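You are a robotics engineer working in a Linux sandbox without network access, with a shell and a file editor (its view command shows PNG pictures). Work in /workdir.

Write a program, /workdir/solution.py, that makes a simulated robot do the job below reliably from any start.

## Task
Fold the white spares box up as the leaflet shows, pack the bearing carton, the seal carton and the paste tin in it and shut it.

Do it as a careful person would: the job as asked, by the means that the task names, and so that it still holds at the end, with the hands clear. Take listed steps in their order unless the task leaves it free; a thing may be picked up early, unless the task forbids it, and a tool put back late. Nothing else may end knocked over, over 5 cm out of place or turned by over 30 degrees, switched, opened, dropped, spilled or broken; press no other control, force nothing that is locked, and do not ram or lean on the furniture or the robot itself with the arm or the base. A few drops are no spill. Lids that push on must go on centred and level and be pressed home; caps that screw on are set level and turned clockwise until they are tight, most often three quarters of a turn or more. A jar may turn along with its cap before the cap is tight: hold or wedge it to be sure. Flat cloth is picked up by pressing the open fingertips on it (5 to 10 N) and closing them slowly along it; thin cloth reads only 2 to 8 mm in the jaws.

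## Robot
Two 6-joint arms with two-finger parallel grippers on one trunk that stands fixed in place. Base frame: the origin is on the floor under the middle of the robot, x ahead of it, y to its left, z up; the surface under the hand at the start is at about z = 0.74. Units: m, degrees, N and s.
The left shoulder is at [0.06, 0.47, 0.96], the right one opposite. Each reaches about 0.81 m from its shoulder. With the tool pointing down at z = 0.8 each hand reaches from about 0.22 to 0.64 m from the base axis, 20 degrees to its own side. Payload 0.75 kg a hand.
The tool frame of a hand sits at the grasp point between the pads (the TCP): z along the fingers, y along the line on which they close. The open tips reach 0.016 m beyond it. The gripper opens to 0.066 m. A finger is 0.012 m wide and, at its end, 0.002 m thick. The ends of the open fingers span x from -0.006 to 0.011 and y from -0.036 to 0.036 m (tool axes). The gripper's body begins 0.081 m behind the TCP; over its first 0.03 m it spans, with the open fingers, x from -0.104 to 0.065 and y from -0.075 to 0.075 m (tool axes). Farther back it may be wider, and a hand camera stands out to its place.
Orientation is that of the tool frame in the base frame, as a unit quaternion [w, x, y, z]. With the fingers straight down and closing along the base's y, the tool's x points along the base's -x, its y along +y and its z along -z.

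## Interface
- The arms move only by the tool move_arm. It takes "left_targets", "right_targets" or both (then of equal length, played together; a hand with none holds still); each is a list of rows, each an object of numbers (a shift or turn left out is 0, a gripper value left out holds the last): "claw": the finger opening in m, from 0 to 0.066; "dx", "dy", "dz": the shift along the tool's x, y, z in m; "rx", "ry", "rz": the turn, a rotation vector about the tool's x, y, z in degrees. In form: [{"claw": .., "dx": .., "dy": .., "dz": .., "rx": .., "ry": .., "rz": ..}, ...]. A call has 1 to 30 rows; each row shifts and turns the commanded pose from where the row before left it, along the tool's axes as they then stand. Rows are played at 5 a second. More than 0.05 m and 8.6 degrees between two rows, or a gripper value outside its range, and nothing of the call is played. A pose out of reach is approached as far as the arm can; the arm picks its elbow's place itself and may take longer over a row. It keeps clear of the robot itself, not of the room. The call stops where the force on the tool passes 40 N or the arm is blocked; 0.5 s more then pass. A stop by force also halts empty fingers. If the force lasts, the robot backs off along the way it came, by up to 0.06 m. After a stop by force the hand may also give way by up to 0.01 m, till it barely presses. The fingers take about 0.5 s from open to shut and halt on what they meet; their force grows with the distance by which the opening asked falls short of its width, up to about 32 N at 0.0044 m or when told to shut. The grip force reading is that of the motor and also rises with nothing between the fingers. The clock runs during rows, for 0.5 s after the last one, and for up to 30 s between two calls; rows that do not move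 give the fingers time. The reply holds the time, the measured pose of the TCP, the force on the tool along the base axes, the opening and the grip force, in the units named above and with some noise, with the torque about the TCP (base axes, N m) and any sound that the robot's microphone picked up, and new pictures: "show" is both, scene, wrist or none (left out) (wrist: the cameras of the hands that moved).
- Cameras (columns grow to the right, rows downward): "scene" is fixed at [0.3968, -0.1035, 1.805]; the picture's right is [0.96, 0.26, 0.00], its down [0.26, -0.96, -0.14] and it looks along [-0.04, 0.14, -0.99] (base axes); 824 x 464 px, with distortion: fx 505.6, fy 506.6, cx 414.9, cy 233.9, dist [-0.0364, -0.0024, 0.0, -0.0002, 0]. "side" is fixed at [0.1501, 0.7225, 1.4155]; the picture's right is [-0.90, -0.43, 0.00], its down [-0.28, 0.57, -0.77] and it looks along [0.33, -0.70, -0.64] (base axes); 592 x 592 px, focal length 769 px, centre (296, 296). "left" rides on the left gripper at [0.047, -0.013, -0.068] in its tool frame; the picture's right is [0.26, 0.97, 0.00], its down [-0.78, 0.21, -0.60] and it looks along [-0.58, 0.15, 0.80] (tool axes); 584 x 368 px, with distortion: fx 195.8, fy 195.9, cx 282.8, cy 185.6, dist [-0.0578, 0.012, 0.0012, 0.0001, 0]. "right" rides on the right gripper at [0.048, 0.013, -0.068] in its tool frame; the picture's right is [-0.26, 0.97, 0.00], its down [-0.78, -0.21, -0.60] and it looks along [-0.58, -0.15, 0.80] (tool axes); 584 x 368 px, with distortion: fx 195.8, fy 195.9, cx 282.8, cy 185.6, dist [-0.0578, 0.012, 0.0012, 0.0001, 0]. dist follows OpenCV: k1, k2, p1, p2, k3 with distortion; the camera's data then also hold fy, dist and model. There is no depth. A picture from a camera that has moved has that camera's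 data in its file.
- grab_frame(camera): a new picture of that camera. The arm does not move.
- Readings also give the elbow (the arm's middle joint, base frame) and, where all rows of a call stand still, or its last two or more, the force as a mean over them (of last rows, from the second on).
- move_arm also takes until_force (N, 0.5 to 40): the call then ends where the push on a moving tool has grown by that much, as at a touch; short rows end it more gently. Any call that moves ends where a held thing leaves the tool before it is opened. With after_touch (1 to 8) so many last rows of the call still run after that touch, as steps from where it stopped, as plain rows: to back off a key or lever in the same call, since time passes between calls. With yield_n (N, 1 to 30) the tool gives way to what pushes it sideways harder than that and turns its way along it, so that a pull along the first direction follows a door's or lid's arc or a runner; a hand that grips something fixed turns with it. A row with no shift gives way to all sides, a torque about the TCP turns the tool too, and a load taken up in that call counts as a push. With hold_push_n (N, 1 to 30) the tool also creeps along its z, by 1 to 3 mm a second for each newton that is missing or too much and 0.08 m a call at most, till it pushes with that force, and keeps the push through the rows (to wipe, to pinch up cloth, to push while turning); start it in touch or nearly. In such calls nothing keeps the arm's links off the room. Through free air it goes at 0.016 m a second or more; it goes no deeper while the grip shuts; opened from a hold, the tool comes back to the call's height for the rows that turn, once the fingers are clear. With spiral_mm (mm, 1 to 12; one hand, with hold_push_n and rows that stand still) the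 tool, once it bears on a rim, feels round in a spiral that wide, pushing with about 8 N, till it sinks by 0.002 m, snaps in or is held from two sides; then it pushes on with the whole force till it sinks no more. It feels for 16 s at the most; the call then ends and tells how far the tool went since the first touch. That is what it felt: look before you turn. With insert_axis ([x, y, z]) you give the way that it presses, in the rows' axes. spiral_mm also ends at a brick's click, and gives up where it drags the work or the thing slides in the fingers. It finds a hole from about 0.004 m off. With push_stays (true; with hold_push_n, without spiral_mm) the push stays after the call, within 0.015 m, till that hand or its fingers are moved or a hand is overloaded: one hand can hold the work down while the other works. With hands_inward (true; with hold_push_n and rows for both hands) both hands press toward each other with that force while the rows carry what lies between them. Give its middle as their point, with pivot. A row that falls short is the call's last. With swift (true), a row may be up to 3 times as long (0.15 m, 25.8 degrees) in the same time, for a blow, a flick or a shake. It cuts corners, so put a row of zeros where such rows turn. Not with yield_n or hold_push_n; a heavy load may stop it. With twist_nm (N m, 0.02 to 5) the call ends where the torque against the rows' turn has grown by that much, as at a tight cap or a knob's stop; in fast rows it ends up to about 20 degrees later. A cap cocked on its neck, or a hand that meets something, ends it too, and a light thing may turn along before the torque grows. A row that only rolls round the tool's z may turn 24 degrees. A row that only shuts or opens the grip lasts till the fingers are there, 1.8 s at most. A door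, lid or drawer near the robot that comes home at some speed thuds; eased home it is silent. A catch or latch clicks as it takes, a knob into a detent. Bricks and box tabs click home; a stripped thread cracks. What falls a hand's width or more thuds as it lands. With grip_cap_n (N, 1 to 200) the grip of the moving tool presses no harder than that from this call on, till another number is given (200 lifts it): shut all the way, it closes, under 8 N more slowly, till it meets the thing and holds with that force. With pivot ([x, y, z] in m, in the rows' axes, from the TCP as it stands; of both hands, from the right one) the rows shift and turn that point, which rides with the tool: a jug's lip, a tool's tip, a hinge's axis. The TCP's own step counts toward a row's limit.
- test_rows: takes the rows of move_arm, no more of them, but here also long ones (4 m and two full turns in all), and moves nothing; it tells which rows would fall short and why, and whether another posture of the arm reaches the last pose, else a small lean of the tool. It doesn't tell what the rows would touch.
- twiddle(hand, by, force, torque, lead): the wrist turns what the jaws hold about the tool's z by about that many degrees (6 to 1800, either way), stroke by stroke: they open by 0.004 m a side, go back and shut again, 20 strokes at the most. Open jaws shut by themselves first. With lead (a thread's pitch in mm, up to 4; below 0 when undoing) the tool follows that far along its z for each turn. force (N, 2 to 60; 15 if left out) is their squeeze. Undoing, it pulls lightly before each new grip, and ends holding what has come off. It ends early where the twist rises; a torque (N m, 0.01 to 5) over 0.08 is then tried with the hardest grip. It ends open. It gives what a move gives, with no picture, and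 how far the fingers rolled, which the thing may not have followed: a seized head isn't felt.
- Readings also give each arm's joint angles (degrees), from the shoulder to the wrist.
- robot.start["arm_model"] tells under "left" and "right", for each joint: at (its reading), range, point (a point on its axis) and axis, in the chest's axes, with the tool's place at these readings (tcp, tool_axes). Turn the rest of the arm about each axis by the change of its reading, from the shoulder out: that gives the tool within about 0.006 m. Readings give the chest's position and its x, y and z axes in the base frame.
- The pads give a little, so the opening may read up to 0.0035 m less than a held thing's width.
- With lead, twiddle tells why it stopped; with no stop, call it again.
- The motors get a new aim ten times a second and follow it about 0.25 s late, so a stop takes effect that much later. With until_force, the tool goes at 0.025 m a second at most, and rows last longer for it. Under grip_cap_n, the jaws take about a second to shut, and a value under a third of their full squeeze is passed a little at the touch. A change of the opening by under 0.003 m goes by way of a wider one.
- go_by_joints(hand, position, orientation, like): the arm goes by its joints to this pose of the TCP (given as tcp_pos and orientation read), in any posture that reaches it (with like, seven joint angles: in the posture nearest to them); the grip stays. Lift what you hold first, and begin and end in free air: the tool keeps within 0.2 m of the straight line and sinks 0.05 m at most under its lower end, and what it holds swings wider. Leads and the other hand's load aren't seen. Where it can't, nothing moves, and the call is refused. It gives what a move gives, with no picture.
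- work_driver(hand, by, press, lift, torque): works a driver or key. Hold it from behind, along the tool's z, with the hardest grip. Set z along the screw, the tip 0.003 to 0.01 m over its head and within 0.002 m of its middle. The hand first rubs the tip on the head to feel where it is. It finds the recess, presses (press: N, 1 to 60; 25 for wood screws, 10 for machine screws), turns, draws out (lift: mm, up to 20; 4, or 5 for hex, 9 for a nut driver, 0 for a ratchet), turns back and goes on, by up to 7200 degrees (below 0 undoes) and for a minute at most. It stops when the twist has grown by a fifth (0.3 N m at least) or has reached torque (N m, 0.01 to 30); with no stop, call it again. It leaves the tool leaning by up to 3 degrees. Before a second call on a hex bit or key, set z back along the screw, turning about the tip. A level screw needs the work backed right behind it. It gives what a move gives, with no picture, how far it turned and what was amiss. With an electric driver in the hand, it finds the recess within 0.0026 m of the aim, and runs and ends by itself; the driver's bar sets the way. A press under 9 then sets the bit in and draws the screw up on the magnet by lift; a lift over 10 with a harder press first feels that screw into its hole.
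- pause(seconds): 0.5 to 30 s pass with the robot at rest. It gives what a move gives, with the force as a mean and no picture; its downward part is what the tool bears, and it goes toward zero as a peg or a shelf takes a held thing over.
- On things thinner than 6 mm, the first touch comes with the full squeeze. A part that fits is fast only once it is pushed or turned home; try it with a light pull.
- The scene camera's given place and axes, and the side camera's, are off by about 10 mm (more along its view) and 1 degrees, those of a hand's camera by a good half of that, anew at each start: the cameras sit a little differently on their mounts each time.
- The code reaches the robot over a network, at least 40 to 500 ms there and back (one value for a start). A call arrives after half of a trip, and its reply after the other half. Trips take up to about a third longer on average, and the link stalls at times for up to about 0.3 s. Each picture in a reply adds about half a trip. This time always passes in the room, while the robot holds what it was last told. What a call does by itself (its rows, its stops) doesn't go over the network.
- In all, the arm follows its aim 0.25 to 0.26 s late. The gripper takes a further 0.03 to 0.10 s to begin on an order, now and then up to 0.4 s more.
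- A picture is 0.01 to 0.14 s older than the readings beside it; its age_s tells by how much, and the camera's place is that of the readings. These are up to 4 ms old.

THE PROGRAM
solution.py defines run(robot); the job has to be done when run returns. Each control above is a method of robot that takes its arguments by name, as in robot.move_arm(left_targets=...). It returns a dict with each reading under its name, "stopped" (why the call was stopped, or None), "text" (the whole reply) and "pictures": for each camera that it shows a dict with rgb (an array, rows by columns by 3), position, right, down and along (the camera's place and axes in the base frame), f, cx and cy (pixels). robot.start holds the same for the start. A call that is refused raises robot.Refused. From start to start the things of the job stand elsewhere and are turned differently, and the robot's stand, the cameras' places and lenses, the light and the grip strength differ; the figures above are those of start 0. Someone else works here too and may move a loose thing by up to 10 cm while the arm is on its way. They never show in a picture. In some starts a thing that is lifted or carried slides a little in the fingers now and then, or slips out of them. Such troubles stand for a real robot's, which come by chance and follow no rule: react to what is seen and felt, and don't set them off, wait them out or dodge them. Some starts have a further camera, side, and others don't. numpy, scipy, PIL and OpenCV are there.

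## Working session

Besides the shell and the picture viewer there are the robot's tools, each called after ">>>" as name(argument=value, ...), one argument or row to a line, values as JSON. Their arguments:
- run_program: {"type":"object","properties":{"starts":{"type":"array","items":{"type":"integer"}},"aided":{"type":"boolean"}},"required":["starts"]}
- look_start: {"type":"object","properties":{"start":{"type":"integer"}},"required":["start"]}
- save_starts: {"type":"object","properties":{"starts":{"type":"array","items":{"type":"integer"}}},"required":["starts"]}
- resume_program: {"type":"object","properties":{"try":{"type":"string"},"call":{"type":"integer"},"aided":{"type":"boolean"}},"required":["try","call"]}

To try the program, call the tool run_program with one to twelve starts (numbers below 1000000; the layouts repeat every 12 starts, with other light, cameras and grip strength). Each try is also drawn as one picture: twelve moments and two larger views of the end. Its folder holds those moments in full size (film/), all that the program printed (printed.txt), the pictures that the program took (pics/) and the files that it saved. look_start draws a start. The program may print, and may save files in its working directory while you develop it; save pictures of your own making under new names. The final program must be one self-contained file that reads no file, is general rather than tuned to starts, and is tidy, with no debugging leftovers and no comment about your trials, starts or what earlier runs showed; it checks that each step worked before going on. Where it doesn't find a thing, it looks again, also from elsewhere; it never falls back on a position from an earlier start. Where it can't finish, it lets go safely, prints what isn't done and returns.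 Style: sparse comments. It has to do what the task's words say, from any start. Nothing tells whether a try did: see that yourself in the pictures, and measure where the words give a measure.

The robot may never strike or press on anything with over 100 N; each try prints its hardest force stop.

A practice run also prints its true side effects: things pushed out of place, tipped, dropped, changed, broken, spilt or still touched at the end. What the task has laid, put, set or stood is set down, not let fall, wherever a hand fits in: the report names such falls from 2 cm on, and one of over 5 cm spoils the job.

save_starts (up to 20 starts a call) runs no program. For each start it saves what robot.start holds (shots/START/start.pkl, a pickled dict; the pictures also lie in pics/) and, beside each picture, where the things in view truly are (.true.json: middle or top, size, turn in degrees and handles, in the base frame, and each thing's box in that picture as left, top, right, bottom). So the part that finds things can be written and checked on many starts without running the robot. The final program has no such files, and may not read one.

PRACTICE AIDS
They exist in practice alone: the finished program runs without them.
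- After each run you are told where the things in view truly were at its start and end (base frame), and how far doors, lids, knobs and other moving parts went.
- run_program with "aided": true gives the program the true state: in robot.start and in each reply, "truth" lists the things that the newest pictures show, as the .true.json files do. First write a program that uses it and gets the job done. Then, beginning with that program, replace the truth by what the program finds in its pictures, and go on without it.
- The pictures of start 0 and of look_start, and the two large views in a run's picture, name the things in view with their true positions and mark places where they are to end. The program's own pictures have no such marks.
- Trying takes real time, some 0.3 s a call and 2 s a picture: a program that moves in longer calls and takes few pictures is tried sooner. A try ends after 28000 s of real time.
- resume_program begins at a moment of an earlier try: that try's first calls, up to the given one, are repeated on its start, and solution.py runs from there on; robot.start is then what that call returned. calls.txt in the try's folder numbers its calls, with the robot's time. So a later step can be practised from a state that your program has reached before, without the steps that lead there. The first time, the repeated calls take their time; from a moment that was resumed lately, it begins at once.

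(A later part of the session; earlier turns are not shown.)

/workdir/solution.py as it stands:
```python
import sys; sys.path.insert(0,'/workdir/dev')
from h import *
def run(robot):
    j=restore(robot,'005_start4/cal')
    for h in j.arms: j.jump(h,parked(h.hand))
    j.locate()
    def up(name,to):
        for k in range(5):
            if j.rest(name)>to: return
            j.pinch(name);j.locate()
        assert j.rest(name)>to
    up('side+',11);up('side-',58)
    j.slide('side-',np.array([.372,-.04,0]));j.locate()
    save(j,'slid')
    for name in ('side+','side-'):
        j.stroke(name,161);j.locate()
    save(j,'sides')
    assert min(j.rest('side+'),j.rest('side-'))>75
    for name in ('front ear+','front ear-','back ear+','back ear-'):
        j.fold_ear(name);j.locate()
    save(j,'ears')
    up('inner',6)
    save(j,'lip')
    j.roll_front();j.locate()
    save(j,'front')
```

```bash
cd /workdir && dev/l | grep .
```

```text
== /workdir/runs/024_start4
-> shift [-0.4 -0.   0.1] 65  box 407,-38,1 12 t0 
65 side+ left [ 60 -20   1] 8 [33 55 42]: 0 o58 e2,1,1 F32 | 9 o58 e0,2,0 F24 | 19 o56 e0,3,0 F24 | 29 o55 e0,3,0 F22 | 39 o53 e1,2,1 F18 | -> shift [-2. -0.  1.] 80  box 405,-38,1 13 t0 Sf?=14.5
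80 side- right [30  0 -1] 8 [33 55 42]: 0 o55 e-3,0,1 F24 | 9 o55 e-1,1,0 F26 | 19 o54 e1,1,0 F27 | 28 o54 e2,2,0 F29 | 38 o53 e3,3,0 F29 | -> shift [5. 3. 0.] 95  box 410,-35,1 13 t0 Sn?=13.8 Sf?=14.5
95 side- right [60  0 -1] 14 [40 53 70]: 14 o60 e-2,0,1 F27 | 26 o58 e0,1,0 F27 | 15 o55 e4,1,0 F25 | 15 o53 e4,2,-1 F24 | 15 o49 e5,2,-1 F27 | -> shift [5. 3. 0.] 110  box 415,-32,1 13 t0 Sn?=14.7 Sf?=14.5
110 side- right [ 60 -10  -1] 15 [40 52 71]: 15 o60 e-3,-1,1 F27 | 27 o59 e0,0,0 F25 | 40 o57 e2,0,0 F27 | 53 o55 e3,1,0 F28 | 66 o52 e4,2,1 F32 | -> shift [12.8  5.1  0.8] 125  box 428,-27,1 14 t0 Sn?=29.8 Sf?=14.5
125 side- left [-60  20  -1] 21 [ 40  18 124]: 30 o63 e-2,1,1 F20 | 54 o54 e1,2,0 F24 | 70 o49 e1,2,0 F29 | 88 o42 e3,1,-1 F27 | 107 o33 e4,-1,-1 F28 | 132 o14 e2,-1,0 F31 | -> shift [ 3.9 -1.1  0.8] 141  box 432,-28,2 15 t0 Sn?=68.5 Sf?=14.5
141 side- right [0 0 1]: 78 o2 e0,-1,0 F6 | -> shift [-34.6 -21.8 -14.5] 150  box 397,-50,2 0 t0 Sn?=68.5 Sf?=14.5
CHECKPOINT slid call 150 t 281.0
150 side+ right [-60  10   1] 0 [-40  60   8 -90  45]: 16 o66 e2,0,1 F19 | 32 o66 e3,-3,0 F19 | 54 o66 e3,-6,0 F18 | 82 o61 e1,-3,2 F15 | 113 o44 e-7,-2,-1 F15 | 135 o26 e-6,-2,0 F14 | 146 o17 e-2,-2,7 F29 | 152 o18 e-5,-2,4 F25 | 161 o19 e-8,-2,-1 F24 | -> shift [-4.9 -1.1 -2.9] 176  box 392,-51,1 -3 t0 Sn?=68.3 Sf?=85.9 Eff?=-37.8 Ebf?=-37.8
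176 side- left [-60   0   1] 0 [  0 -60  22  60  45]: 68 o66 e-1,0,-1 F15 | 84 o66 e0,0,-1 F15 | 104 o53 e3,0,-1 F17 | 119 o42 e4,1,-1 F17 | 135 o31 e5,1,-1 F17 | 143 o20 e4,0,2 F23 | 154 o18 e4,0,5 F30 | 161 o18 e6,1,-1 F24 | -> shift [ 0.7 -1.  -0.3] 199  box 393,-52,1 -3 t0 Sn?=87.0 Sf?=85.8 Efn?=-37.9 Eff?=-37.7 Ebn=-37.9 Ebf=-37.7
CHECKPOINT sides call 199 t 381.0
199 front ear+ left [-60  20   0] [-40 -40   8  90 -45]: 9 o0 e1,0,-1 F18 | 65 o0 e12,12,2 F17 | 166 o0 e0,3,-2 F20 | -> shift [ 0.1 -2.  -0.9] 219  box 393,-54,2 -4 t0 Sn?=86.9 Sf?=82.3 Efn?=-37.9 Eff?=84.7 Ebn=-37.9 Ebf=-37.7
219 front ear- left [0 0 0] [ 40 -40  22  30  90]: 5 o0 e-1,-2,1 F11 | -5 o0 e-4,0,1 F20 | -12 o0 e0,0,0 F15 | -> shift [ 2.2 -1.6 -1.7] 237  box 395,-55,1 -6 t0 Sn?=87.1 Sf?=84.8 Efn?=-2.7 Eff?=84.6 Ebn=-37.6 Ebf=-37.8
237 back ear+ right [0 0 0] [-40  40  22 -30   0]: 9 o0 e2,1,2 F15 | 114 o0 e3,-3,1 F14 | 160 o0 e-1,0,-1 F15 | -> shift [ 0.   0.5 -0. ] 255  box 395,-55,2 -6 t0 Sn?=87.1 Sf?=69.1 Efn?=-2.7 Eff?=84.6 Ebn=-37.6 Ebf=81.9
255 back ear- right [ 0  0 60] [-40 110   8 -30 -45]: 14 o0 e-1,3,1 F9 | 24 o0 e-1,-7,-1 F22 | 5 o0 e0,0,0 F11 | -> shift [13.7  9.3  6.7] 273  box 409,-46,2 1 t0 Sn?=87.3 Sf?=69.2 Efn?=-3.1 Eff?=84.4 Ebn=4.7 Ebf?=81.8
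CHECKPOINT ears call 273 t 539.1
273 inner left [12  0 -1] 11 [26 59 37]: 2 o60 e-1,2,0 F26 | 9 o60 e0,1,0 F28 | 18 o59 e0,-1,0 F24 | 26 o59 e1,-2,0 F29 | 34 o58 e1,-3,-1 F31 | -> shift [ 1.  -4.5 -0. ] 290  box 410,-50,2 1 t0 Sn?=87.3 Sf?=69.2 Efn?=-3.1 Eff?=84.4 Ebn=4.7 Ebf?=81.8 I?=3.1
290 inner left [  0 -10  -1] 11 [26 59 39]: 4 o60 e-1,4,0 F23 | 12 o60 e-1,2,0 F28 | 20 o59 e0,1,-1 F29 | 28 o58 e1,-1,-1 F27 | 36 o58 e1,-2,-1 F28 | -> shift [ 3.3 -3.5  0.3] 307  box 413,-54,2 1 t0 Sn?=87.3 Sf?=69.2 Efn?=-3.2 Eff?=84.4 Ebn=4.7 Ebf?=81.7 I?=5.1
307 inner left [ 12 -10  -1] 11 [26 59 41]: 6 o62 e-1,3,1 F25 | 14 o61 e-1,1,0 F28 | 23 o60 e-1,-1,0 F29 | 31 o60 e0,-1,0 F29 | 40 o59 e1,-4,0 F29 | -> shift [ 2.9 -4.5  0.8] 324  box 416,-58,2 2 t0 Sn?=87.2 Sf?=69.2 Efn?=-3.2 Eff?=84.4 Ebn=4.6 Ebf?=81.7 I?=7.2
CHECKPOINT lip call 324 t 651.0
324 front left [15  0  1] [  55    0   22   60 -135]: 
332  box 416,-58,1 2 t0 Sn=87.2 Sf=69.2 Efn=-3.2 Eff=84.4 Ebn=4.6 Ebf=81.7 I=7.2 |  err [ 1.3  1.7 -0.7] op 0.0 g 15 F [-9.  7.  5.]
334  box 416,-60,1 2 t0 Sn=87.2 Sf=69.2 Efn=-3.2 Eff=84.4 Ebn=4.6 Ebf=81.7 F=2.6 T=18.7 I=53.9 |  err [2.4 0.5 3.5] op 0.0 g 15 F [-2.  6. -4.]
336  box 416,-60,1 2 t0 Sn=87.2 Sf=69.2 Efn=-3.2 Eff=84.4 Ebn=4.6 Ebf=81.7 T=4.9 I=53.2 |  err [-1.4 -5.8  5.7] op 0.0 g 15 F [-8.  6.  4.]
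338  box 416,-60,1 2 t0 Sn=87.2 Sf=69.2 Efn=-3.2 Eff=84.4 Ebn=4.6 Ebf=81.7 T=4.9 I=53.2 |  err [-4.9 -8.5  5.6] op 0.0 g 15 F [-8.  7.  4.]
340  box 416,-60,1 2 t0 Sn=87.2 Sf=69.2 Efn=-3.2 Eff=84.4 Ebn=4.6 Ebf=81.7 T=4.9 I=53.2 |  err [-4.3 -4.5  0.8] op 32.4 g 0 F [ 7. -6. -6.]
342  box 416,-60,1 2 t0 Sn=87.2 Sf=69.2 Efn=-3.2 Eff=84.3 Ebn=4.6 Ebf=81.7 T=4.9 I=53.1 |  err [-5.5 -2.4 -4.5] op 41.4 g 0 F [-9. 10.  2.]
348  box 416,-60,1 2 t0 Sn=87.2 Sf=69.2 Efn=-3.2 Eff=84.3 Ebn=4.6 Ebf=81.7 T=4.9 I=53.1 |  err [-3.4  0.8 -8.1] op 33.6 g 0 F [-12.  16.   2.]
350  box 416,-60,1 2 t0 Sn=87.2 Sf=69.2 Efn=-3.2 Eff=84.3 Ebn=4.6 Ebf=81.7 T=4.9 I=53.1 |  err [-2.3 -2.8 -3.3] op 9.9 g 0 F [ 12. -17.  -4.]
352  box 416,-60,1 2 t0 Sn=87.2 Sf=69.2 Efn=-3.2 Eff=84.3 Ebn=4.6 Ebf=81.7 T=4.9 I=53.1 |  err [-1.4 -2.2 -3. ] op 0.0 g 16 F [ 10. -14.  -4.]
-> shift [-0.3 -2.  -0.3] 357  box 416,-60,1 2 t0 Sn?=87.2 Sf?=69.2 Efn?=-3.2 Eff?=84.3 Ebn=4.6 Ebf?=81.7 T?=4.9 I?=53.1
CHECKPOINT front call 357 t 708.3
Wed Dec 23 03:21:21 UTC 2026
```

```bash
cd /workdir; ls; ls src dev runs; wc -l src/*.py dev/*.py solution.py
```

```text
dev
my
pics
runs
shots
solution.py
src
start0
dev:
__pycache__
cal.py
cal2.py
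cal3.py
dry.py
ed.py
feas.py
ff.py
fing.py
fr.py
fr2.py
gv.py
h.py
jt.py
k.py
kin.py
l
mont.py
mount.pkl
rect.py
t1.py
tipv.py
top.py
u.py
x.py
y.py

runs:
002_start0
003_start0
003_start4
003_start6
004_start4
005_start4
006_start4
007_start4
008_start4
009_start4
010_start4
011_start4
012_start4
013_start4
014_start4
015_start4
016_start4
017_start4
018_start4
019_start4
020_start4
021_start4
022_start4
023_start4
024_start4

src:
a_geom.py
b_arm.py
bb_box.py
c_see.py
d_move.py
e_plan.py
f_fold.py
j_job.py
   81 src/a_geom.py
  157 src/b_arm.py
   96 src/bb_box.py
  168 src/c_see.py
   88 src/d_move.py
  129 src/e_plan.py
  229 src/f_fold.py
   52 src/j_job.py
   71 dev/cal.py
   28 dev/cal2.py
   24 dev/cal3.py
   42 dev/dry.py
    7 dev/ed.py
   23 dev/feas.py
   13 dev/ff.py
   40 dev/fing.py
   22 dev/fr.py
   18 dev/fr2.py
   13 dev/gv.py
   75 dev/h.py
    7 dev/jt.py
    8 dev/k.py
   35 dev/kin.py
   16 dev/mont.py
   22 dev/rect.py
    6 dev/t1.py
    9 dev/tipv.py
   15 dev/top.py
   11 dev/u.py
  124 dev/x.py
   52 dev/y.py
   25 solution.py
 1706 total
```

```bash
cd /workdir; cat src/a_geom.py src/b_arm.py src/bb_box.py
```

```text
from itertools import product
from typing import NamedTuple

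import cv2
import numpy as np
from scipy.ndimage import map_coordinates
from scipy.optimize import least_squares
from scipy.spatial.distance import cdist
from scipy.spatial.transform import Rotation

inv, norm = np.linalg.inv, np.linalg.norm
MM = 1e-3
TABLE = 0.74
CARD = 0.0028


class Failed(Exception):
    pass


# ---------------------------------------------------------------- geometry

def rot(axis, a):
    c, s = np.cos(a), np.sin(a)
    if axis == 'z':
        return np.array([[c, -s, 0], [s, c, 0], [0, 0, 1.]])
    if axis == 'y':
        return np.array([[c, 0, s], [0, 1., 0], [-s, 0, c]])
    return np.array([[1., 0, 0], [0, c, -s], [0, s, c]])


def turn(v):
    return cv2.Rodrigues(np.array(v, float))[0]


def turn_of(R):
    return Rotation.from_matrix(R).as_rotvec()


def pose(R=np.eye(3), p=(0, 0, 0)):
    T = np.eye(4)
    T[:3, :3], T[:3, 3] = R, p
    return T


def nudge(x):
    return pose(turn(x[:3]), x[3:6])


def carry(T, points):
    return np.asarray(points) @ T[:3, :3].T + T[:3, 3]


def unit(v):
    return np.asarray(v, float) / norm(v, axis=-1, keepdims=True)


def wrap(a):
    return (a + np.pi) % (2 * np.pi) - np.pi


def blend(A, B, s):
    R = A[:3, :3] @ turn(s * turn_of(A[:3, :3].T @ B[:3, :3]))
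    return pose(R, A[:3, 3] + s * (B[:3, 3] - A[:3, 3]))


def aim(azimuth, lean, roll):
    azimuth, lean, roll = np.radians([azimuth, lean, roll])
    return rot('z', azimuth) @ rot('y', np.pi - lean) @ rot('z', roll)


def axes(z, y):
    z = unit(z)
    x = unit(np.cross(y, z))
    return np.c_[x, np.cross(z, x), z]


def on_table(place):
    return pose(rot('z', place[2]), [place[0], place[1], TABLE])


# ---------------------------------------------------------------- arms

SIDE = {'left': 1, 'right': -1}
UPPER, CRANK, FORE, HAND = np.hypot(.3, .05955), np.arctan2(.05955, .3), .3, .19974
LOW = np.radians([-172, -100, 24, -172, -102, -172])
HIGH = np.radians([172, 69, 175, 172, 123, 172])
STIFFNESS = np.array([145, 265, 227, 70, 50, 10])
TIP = pose(p=[.0025, 0, .0155])
WIDE = 0.066


def shoulder(hand):
    return np.array([.06, .47 * SIDE[hand], .96])


def forward(hand, q):
    A = rot('z', q[0])
    B = A @ rot('y', q[1] + q[2])
    R = B @ rot('z', q[3]) @ rot('y', q[4]) @ rot('z', q[5])
    upper = (A @ rot('y', q[1] + CRANK))[:, 2]
    return pose(R, shoulder(hand) + UPPER * upper + FORE * B[:, 2] + HAND * R[:, 2])


def inverse(hand, T):
    """Joint angles for one pose or a stack of poses."""
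    x, y, z = np.moveaxis(T[..., :3, 3] - HAND * T[..., :3, 2] - shoulder(hand), -1, 0)
    bend = np.arccos(np.clip((x * x + y * y + z * z - UPPER ** 2 - FORE ** 2) / (2 * UPPER * FORE), -1, 1))
    q1, q3 = np.arctan2(y, x), bend + CRANK
    q2 = np.arctan2(np.hypot(x, y), z) - CRANK - np.arctan2(FORE * np.sin(bend), UPPER + FORE * np.cos(bend))
    c1, s1, c, s = (np.asarray(v)[..., None] for v in (np.cos(q1), np.sin(q1), np.cos(q2 + q3), np.sin(q2 + q3)))
    out, across = c1 * T[..., 0, :3] + s1 * T[..., 1, :3], c1 * T[..., 1, :3] - s1 * T[..., 0, :3]
    under, ahead = c * out - s * T[..., 2, :3], s * out + c * T[..., 2, :3]
    return np.stack([q1, q2, q3, np.arctan2(across[..., 2], under[..., 2]), np.arccos(np.clip(ahead[..., 2], -1, 1)),
                     np.arctan2(ahead[..., 1], -ahead[..., 0])], -1)


def drag(q):
    """Middle and half width of the band by which each joint trails its command."""
    rising = .85 + 1.24 * np.sin(q[1] + CRANK) + .88 * np.sin(q[1] + q[2])
    plus = np.array([-.14, .22, .03, -.17, -.2, -.13])
    minus = np.array([.15, rising, .87, .17, .25, .17])
    return np.radians(plus + minus) / 2, np.radians(minus - plus) / 2


class Step(NamedTuple):
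    """A pose of the fingertips, the opening asked for, and a force to exert at a spot of the hand."""
    pose: np.ndarray
    claw: float
    push: np.ndarray = np.zeros(3)
    spot: np.ndarray = np.zeros(3)

    def shifted(self, by):
        return self._replace(pose=pose(p=by) @ self.pose)

    def raised(self, by):
        return self.shifted([0, 0, by])

    def pressing(self, force):
        return self._replace(push=np.array([0, 0, -force]))

    def opened(self, claw):
        return self._replace(claw=claw)

    def toward(self, other, s):
        return Step(blend(self.pose, other.pose, s), other.claw, self.push + s * (other.push - self.push), other.spot)


class Arm:
    """One arm. Its poses are true poses of the point between the fingertips' ends."""

    def __init__(self, hand):
        self.hand = hand
        self.errors = np.zeros(21)
        self.mount = None
        self.command = None
        self.way = np.zeros(6)
        self.trim = np.zeros(6)
        self.step = Step(np.eye(4), WIDE)
        self.claw = WIDE

    def read(self, reply):
        w, x, y, z = reply[self.hand + '_orientation']
        q = np.radians(np.delete(reply[self.hand + '_joint angles'], 2))
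        q[[0, 3, 5]] *= -SIDE[self.hand]
        miss = reply[self.hand + '_tcp_pos'] - forward(self.hand, q)[:3, 3]
        J = self.jacobian(q)
        self.q = q + J.T @ np.linalg.solve(J @ J.T + .003 * np.eye(3), miss)
        self.opening = reply[self.hand + '_opening']
        self.force = np.array(reply[self.hand + '_contact_force'])

    def jacobian(self, q, point=(0, 0, 0)):
        at = carry(forward(self.hand, q), point)
        return np.array([carry(forward(self.hand, q + d), point) - at for d in 1e-5 * np.eye(6)]).T / 1e-5

    def effort(self, q, step):
        """By how much the joints must be commanded beyond q to push as the step asks."""
        if not step.push.any():
            return np.zeros(6)
        return step.push @ self.jacobian(q, carry(TIP, step.spot)) / STIFFNESS

    def base(self, errors=None):
        foot = shoulder(self.hand)
        return pose(p=foot) @ nudge((self.errors if errors is None else errors)[6:12]) @ pose(p=-foot)

    def true(self, q, errors=None):
        e = self.errors if errors is None else errors
        q = q + e[:6]
        q[2] += .011 * np.sin(q[1] + q[2])
        return self.base(e) @ forward(self.hand, q) @ TIP @ pose(p=e[12:15])

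    def eye(self, errors=None):
        return self.mount @ nudge((self.errors if errors is None else errors)[15:])

    @property
    def tip(self):
        return self.true(self.q)

    def joints(self, T):
        read = T @ inv(TIP)
        for _ in range(3):
            q = inverse(self.hand, read) - self.errors[:6]
            read = T @ inv(self.true(q)) @ read
        return q

    def reaches(self, T):
        q = self.joints(T)
        return bool(np.all(q > LOW) and np.all(q < HIGH))

    def commands(self, steps):
        """Commanded poses that take the joints through the steps in spite of their friction."""
        at, out = self.joints(self.step.pose) if self.step.push.any() else self.q, []
        for step in steps:
            q = self.joints(step.pose)
            change, effort = q - at, self.effort(q, step)
            way = np.sign(effort) if norm(step.push) > norm(self.step.push) + 4 else self.way
            moves = (np.abs(change) > np.radians(.4 if effort.any() else .12)) | (change * way > 0)
            way = np.where(moves, np.sign(change), way)
            self.trim = self.trim * (way == self.way) * np.exp(-np.abs(change) / .2)
            self.way, self.step, at = way, step, np.where(moves, q, at)
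            middle, half = drag(q)
            if way[1] < 0 and step.push[2] < -.9 * norm(step.push):
                half[1] *= -.4
            out.append(forward(self.hand, q - middle + half * way + self.trim + effort))
        return out


def row_between(A, B):
    D = inv(A) @ B
    values = np.r_[D[:3, 3], np.degrees(turn_of(D[:3, :3]))]
    return dict(zip(('dx', 'dy', 'dz', 'rx', 'ry', 'rz'), map(float, values)))


def steps_between(A, B, shift, degrees):
    angle = np.degrees(norm(turn_of(A[:3, :3].T @ B[:3, :3])))
    return max(1, int(np.ceil(max(norm(B[:3, 3] - A[:3, 3]) / shift, angle / degrees) - 1e-6)))


# ---------------------------------------------------------------- the box

# Box frame: origin under the middle of the floor, y toward the front wall, z up; figures in mm.
# Each panel: its parent, the middle of its crease, the way it points when flat, and its outline.
def mirrored(half):
    return half + [(-x, y) for x, y in half[::-1]]


def panel_table():
    panels = {
        'floor': (None, (0, 0), (0, 1), mirrored([(86.5, -81.5), (86.5, 81.5)])),
        'front': ('floor', (0, 81.5), (0, 1), mirrored([(86.5, 81.5), (86.5, 132.5)])),
        'top': ('front', (0, 132.5), (0, 1), mirrored([(83.3, 132.5), (83.3, 139)])),
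        'inner': ('top', (0, 139), (0, 1), mirrored([(83.3, 139), (80.5, 187.3), (64, 187.3), (62, 190.3),
                                                     (32, 190.3), (30, 187.3)])),
        'back': ('floor', (0, -81.5), (0, -1), mirrored([(86.5, -133), (86.5, -81.5)])),
        'lid': ('back', (0, -133), (0, -1), mirrored([(82.7, -285.5), (82.7, -133)])),
        'tuck': ('lid', (0, -285.5), (0, -1), mirrored([(65.4, -328), (77.2, -285.5)]))}
    for m, s in ((1, '+'), (-1, '-')):
        for name, parent, (x, y), (u, v), outline in (
                ('side', 'floor', (86.5, 0), (1, 0), [(86.5, -78.5), (137, -78.5), (137, 78.5), (86.5, 78.5)]),
                ('front ear', 'side' + s, (112, 78.5), (0, 1),
                 [(89.2, 78.5), (135, 78.5), (135, 117), (125, 137), (89.2, 137)]),
                ('back ear', 'side' + s, (112, -78.5), (0, -1),
                 [(89.2, -137), (125, -137), (135, -117), (135, -78.5), (89.2, -78.5)]),
                ('wing', 'lid', (82.7, -208), (1, 0), [(82.7, -278.5), (124.6, -262.2), (124.6, -185.5), (116.8, -170),
                                                       (106.2, -153.6), (94.7, -142.5), (82.7, -138.2)])):
            panels[name + s] = (parent, (m * x, y), (m * u, v), [(m * a, b) for a, b in outline[::m]])
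    return panels


PANELS = panel_table()
UP = np.array([0, 0, 1.])


def family(name):
    return [name] + [n for child, (parent, *_) in PANELS.items() if parent == name for n in family(child)]


def crease(name):
    """Frame of a crease in the flat blank: x into the panel, y along the crease, z up."""
    _, (x, y), (u, v), _ = PANELS[name]
    return pose(rot('z', np.arctan2(v, u)), [x * MM, y * MM, CARD / 2])


def folded(place, angles):
    """For each panel, the motion that takes it from the flat blank to where it is."""
    frames = {None: on_table(place)}
    for name, (parent, *_) in PANELS.items():
        H = crease(name)
        frames[name] = frames[parent] @ H @ pose(rot('y', -np.radians(angles.get(name, 0)))) @ inv(H)
    return frames


def slabs(place, angles, but=()):
    frames, out = folded(place, angles), []
    for name, (*_, outline) in PANELS.items():
        if name not in but:
            low, high = np.r_[np.min(outline, 0) * MM, 0], np.r_[np.max(outline, 0) * MM, CARD]
            out.append((frames[name] @ pose(p=(low + high) / 2), (high - low) / 2))
    return out


# ---------------------------------------------------------------- room for the hands

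FINGER_BALLS = np.array([(0, 2, -5, 3), (0, 6, -16, 6), (0, 7, -30, 10), (-9, 11, -47, 11), (9, 11, -47, 11),
                         (-16, 13, -67, 13), (16, 13, -67, 13), (0, 14, -85, 16)]) * MM
BODY_BALLS = np.array([(x, y, -107, 13) for x in (-18, 13) for y in (-64, -32, 0, 32, 64)] + [
    (50, -13, -97, 18), (50, 13, -97, 18), (-88, 0, -143, 33), (-55, 0, -135, 24),
    (0, 0, -145, 44), (0, 0, -180, 40), (0, 0, -215, 40)]) * MM
FINGERS = 2 * len(FINGER_BALLS)
RADII = np.r_[FINGER_BALLS[:, 3], FINGER_BALLS[:, 3], BODY_BALLS[:, 3], [.04] * 6]


def balls(arm, poses, claws):
    """Joint angles, and spheres that fill fingers, hand and forearm, for a stack of tip poses."""
    q = inverse(arm.hand, inv(arm.base()) @ poses @ inv(TIP))
    finger = FINGER_BALLS[:, :3] + np.asarray(claws)[..., None, None] * [0, .5, 0]
    body = np.broadcast_to(BODY_BALLS[:, :3], finger.shape[:-2] + (len(BODY_BALLS), 3))
    local = np.concatenate([finger, finger * [1, -1, 1], body], -2)
    centres = local @ np.swapaxes(poses[..., :3, :3], -1, -2) + poses[..., None, :3, 3]
    a, b = q[..., 0], q[..., 1] + CRANK
    elbow = shoulder(arm.hand) + UPPER * np.stack([np.cos(a) * np.sin(b), np.sin(a) * np.sin(b), np.cos(b)], -1)
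    wrist, elbow = centres[..., -1:, :], carry(arm.base(), elbow)[..., None, :]
    forearm = wrist + np.linspace(.15, 1, 6)[:, None] * (elbow - wrist)
    return q - arm.errors[:6], np.concatenate([centres, forearm], -2)


def distance(points, blocks):
    best = np.full(points.shape[:-1], np.inf)
    for T, half in blocks:
        beyond = np.abs((points - T[:3, 3]) @ T[:3, :3]) - half
        best = np.minimum(best, norm(np.maximum(beyond, 0), axis=-1) + np.minimum(beyond.max(-1), 0))
    return best
```

```bash
cd /workdir; cat src/d_move.py src/e_plan.py
```

```text
# ---------------------------------------------------------------- moving

class Body:
    def __init__(self, robot):
        self.robot = robot
        self.left, self.right = self.arms = Arm('left'), Arm('right')
        self.heard = ''
        self.note(robot.start)

    def note(self, reply):
        self.reply = reply
        for arm in self.arms:
            arm.read(reply)
        return reply

    def jump(self, arm, q):
        """Goes by joints; afterwards the commanded pose is known exactly."""
        T = forward(arm.hand, q - drag(q)[0])
        x, y, z, w = Rotation.from_matrix(T[:3, :3]).as_quat()
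        like = np.degrees(q)
        like[[0, 3, 5]] *= -SIDE[arm.hand]
        self.note(self.robot.go_by_joints(hand=arm.hand, position=T[:3, 3].tolist(),
                                          orientation=[float(v) for v in (w, x, y, z)],
                                          like=np.insert(like, 2, 0).tolist()))
        arm.command, arm.step = T, Step(arm.true(q), arm.claw)
        arm.way, arm.trim = np.zeros(6), np.zeros(6)

    def play(self, paths, **options):
        """paths: for each arm that moves, equally many steps."""
        poses = {arm: [arm.command] + arm.commands(steps) for arm, steps in paths.items()}
        rows = {arm: [] for arm in paths}
        for k in range(len(next(iter(paths.values())))):
            n = max(steps_between(p[k], p[k + 1], .048, 8.4) for p in poses.values())
            for arm, p in poses.items():
                between = [blend(p[k], p[k + 1], i / n) for i in range(n + 1)]
                claw = float(np.clip(paths[arm][k].claw, 0, WIDE))
                for A, B in zip(between, between[1:]):
                    rows[arm].append(row_between(A, B))
                    if abs(claw - arm.claw) > .003:
                        rows[arm][-1]['claw'] = arm.claw = claw
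        for arm in paths:
            arm.command = poses[arm][-1]
        for k in range(0, len(next(iter(rows.values()))), 30):
            targets = {arm.hand + '_targets': part[k:k + 30] for arm, part in rows.items()}
            if self.note(self.robot.move_arm(**targets, **options))['stopped']:
                for arm in paths:
                    arm.command, arm.step = forward(arm.hand, arm.q), Step(arm.tip, arm.claw)
                    arm.way, arm.trim = np.zeros(6), np.zeros(6)
                raise Failed('an arm was stopped: ' + self.reply['stopped'])

    def move(self, arm, stations, pace=.015, degrees=6, **options):
        """Straight lines through the stations."""
        steps = []
        for a, b in zip([arm.step] + stations, stations):
            n = steps_between(a.pose, b.pose, pace, degrees)
            steps += [a.toward(b, (k + 1) / n) for k in range(n)]
        self.play({arm: steps}, **options)

    def glide(self, arm, stations, pace=.004, **options):
        """As move, but the fingers open or shut evenly on the way."""
        steps = []
        for a, b in zip([arm.step] + stations, stations):
            n = max(steps_between(a.pose, b.pose, pace, 3), int(abs(b.claw - a.claw) / .0031))
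            steps += [a.toward(b, s).opened(a.claw + s * (b.claw - a.claw)) for s in np.arange(1, n + 1) / n]
        self.play({arm: steps}, **options)

    def swing(self, arm, q, claw):
        start = arm.joints(arm.step.pose)
        n = int(np.max(np.abs(q - start) / np.radians([4, 4, 5, 7, 7, 7]))) + 1
        self.play({arm: [Step(arm.true(start + (q - start) * (k + 1) / n), claw) for k in range(n)]})

    def settle(self, arm, within=.001, tries=3):
        q = arm.joints(arm.step.pose)
        for _ in range(tries):
            if norm((arm.tip - arm.step.pose)[:3, 3]) < within:
                break
            short = q - arm.q
            arm.trim = arm.trim + short * (short * arm.way > 0)
            self.play({arm: [arm.step]})

    def grip(self, arm, claw, **options):
        arm.claw, arm.step = claw, arm.step.opened(claw)
        self.note(self.robot.move_arm(**{arm.hand + '_targets': [{'claw': float(claw)}]}, **options))

    def look(self, camera):
        return Picture(self.robot.grab_frame(camera=camera)['pictures'][camera])


# ---------------------------------------------------------------- choosing ways

class Plan(NamedTuple):
    cost: float
    steps: list
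    detail: tuple = ()
    arm: Arm = None
    balls: np.ndarray = None


def parked(hand):
    return np.radians([-5 * SIDE[hand], -15, 112, 0, 83, 0])


def corner(R, claw, finger, point):
    """The step that brings the lowest corner of a fingertip (-1, 1, or 0 for the lower one) to a point."""
    corners = np.array([(x, m * claw / 2, 0) for x in (-.005, .005) for m in ((finger,) if finger else (1, -1))]) @ R.T
    weights = np.exp((corners[:, 2].min() - corners[:, 2]) / .0005)
    low = np.r_[weights @ corners[:, :2] / weights.sum(), corners[:, 2].min()]
    return Step(pose(R, point - low), claw, spot=low @ R)


def apart(a, b):
    """Gap between two stacks of an arm's spheres."""
    a, b = a.reshape(-1, len(RADII), 3), b.reshape(-1, len(RADII), 3)
    gaps = cdist(a.reshape(-1, 3), b.reshape(-1, 3)) - np.tile(RADII, len(b))
    return (gaps.min(1) - np.tile(RADII, len(a))).min()


class Planner(Body):
    def other(self, arm):
        return self.left if arm is self.right else self.right

    def card(self, but=(), **angles):
        return slabs(self.place, {**self.angles, **angles}, but)

    def room(self):
        middle = np.mean([arm.errors[9:12] for arm in self.arms], 0)
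        return [(pose(p=middle + [-.12, 0, .735]), np.array([.3, .7, .1]))] + self.furniture

    def rank(self, arm, plans, card, card_for_fingers=()):
        """Those of the plans that the arm can follow without hitting anything, the best first."""
        q, centres = balls(arm, np.array([[s.pose for s in p.steps] for p in plans]),
                           np.array([[s.claw for s in p.steps] for p in plans]))
        slack = np.degrees(np.minimum(q - LOW, HIGH - q).min((1, 2)))
        bend = np.degrees(q[..., 4].min(1))
        leap = np.degrees(np.abs(np.diff(q, axis=1)).max((1, 2), initial=0))
        index = np.flatnonzero((slack > 0) & (bend > 14) & (leap < 70))
        centres = centres[index]
        hand, fingers = centres[..., FINGERS:, :], centres[..., :FINGERS, :]
        gap = np.min([(distance(centres, self.room()) - RADII).min((1, 2)) - .008,
                      (hand[..., 2] - RADII[FINGERS:]).min((1, 2)) - TABLE - .004,
                      (distance(hand, card) - RADII[FINGERS:]).min((1, 2)),
                      (distance(fingers, card_for_fingers) - RADII[:FINGERS]).min((1, 2))], 0)
        cost = (np.array([plans[i].cost for i in index]) + 2 * np.maximum(0, 10 - slack[index])
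                + np.maximum(0, 30 - bend[index]) + 1500 * np.maximum(0, .012 - gap))
        return [plans[index[k]]._replace(cost=cost[k], arm=arm, balls=centres[k]) for k in np.argsort(cost) if gap[k] > 0]

    def holds(self, arm, spots):
        """Ways to press shut fingers on one of the spots (x, y, cost) of the box frame."""
        plans = []
        for x, y, cost in spots:
            point = carry(on_table(self.place), [x * MM, y * MM, CARD])
            out = point - shoulder(arm.hand)
            azimuth = np.degrees(np.arctan2(out[1], out[0]))
            for lean, skew, roll in product((8, 22, 35, 46), range(-90, 91, 30), range(-135, 136, 45)):
                step = corner(aim(azimuth + skew, lean, roll), 0., 0, point)
                plans.append(Plan(cost + .3 * lean + .02 * abs(roll), [step], (x, y, lean, skew, roll)))
        return plans

    def choose(self, what, plans, card, spots=(), swept=(), held_for=None):
        """The best plan for either arm; with spots, also a hold for the other hand that is out of its way."""
        found = []
        for arm in self.arms:
            ranked = self.rank(arm, plans, card)
            if not spots:
                found += [(plan.cost, plan, None) for plan in ranked[:1]]
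            elif ranked:
                walls = [s for s in self.card() + list(swept) if s[0][2, 3] > TABLE + CARD]
                holds = self.rank(self.other(arm), self.holds(self.other(arm), spots), walls, walls)[:400]
                for plan in ranked[:6]:
                    for hold in holds:
                        if found and plan.cost + hold.cost > min(f[0] for f in found):
                            break
                        gap = apart(plan.balls[:held_for], hold.balls)
                        if gap > .015:
                            found.append((plan.cost + hold.cost + 1000 * max(0, .035 - gap), plan, hold))
        if not found:
            raise Failed(f'no arm can get at the {what}')
        return min(found, key=lambda f: f[0])[1:]

    def travel(self, arm, step):
        """Up, across by the joints and down to the step, as low as leaves room."""
        blocks, other = self.room() + self.card(), self.other(arm)
        standing = balls(other, other.tip, other.opening)[1]
        best = None
        for height in TABLE + np.array([.085, .12, .16, .2, .25]):
            a, b = (s.raised(max(0, height - s.pose[2, 3])) for s in (arm.step.pressing(0), step))
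            if best and not (arm.reaches(a.pose) and arm.reaches(b.pose)):
                break
            way = np.array([arm.true(q) for q in np.linspace(arm.joints(a.pose), arm.joints(b.pose), 25)])
            centres = balls(arm, way, np.full(len(way), WIDE))[1]
            gap = min((distance(centres, blocks) - RADII).min(), apart(centres, standing),
                      (centres[..., 2] - RADII).min() - TABLE - .025)
            if best is None or gap > best[0] + .002:
                best = gap, a, b
            if gap > .025:
                break
        _, a, b = best
        if a.pose[2, 3] > arm.step.pose[2, 3] + .003:
            self.move(arm, [a])
        self.swing(arm, arm.joints(b.pose), step.claw)
        if b.pose[2, 3] > step.pose[2, 3]:
            self.move(arm, [step], pace=.012)

    def park(self, arm):
        self.travel(arm, Step(arm.true(parked(arm.hand)), WIDE))
        self.jump(arm, parked(arm.hand))

    def press(self, hold, force):
        step = hold.steps[0]
        self.travel(hold.arm, step.raised(.012))
        self.move(hold.arm, [step.raised(-.001), step.raised(-.001).pressing(force)], pace=.005)

    def release(self, arm):
        step = arm.step.pressing(0)
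        self.move(arm, [step, step.raised(.004), step.raised(.03)])
```

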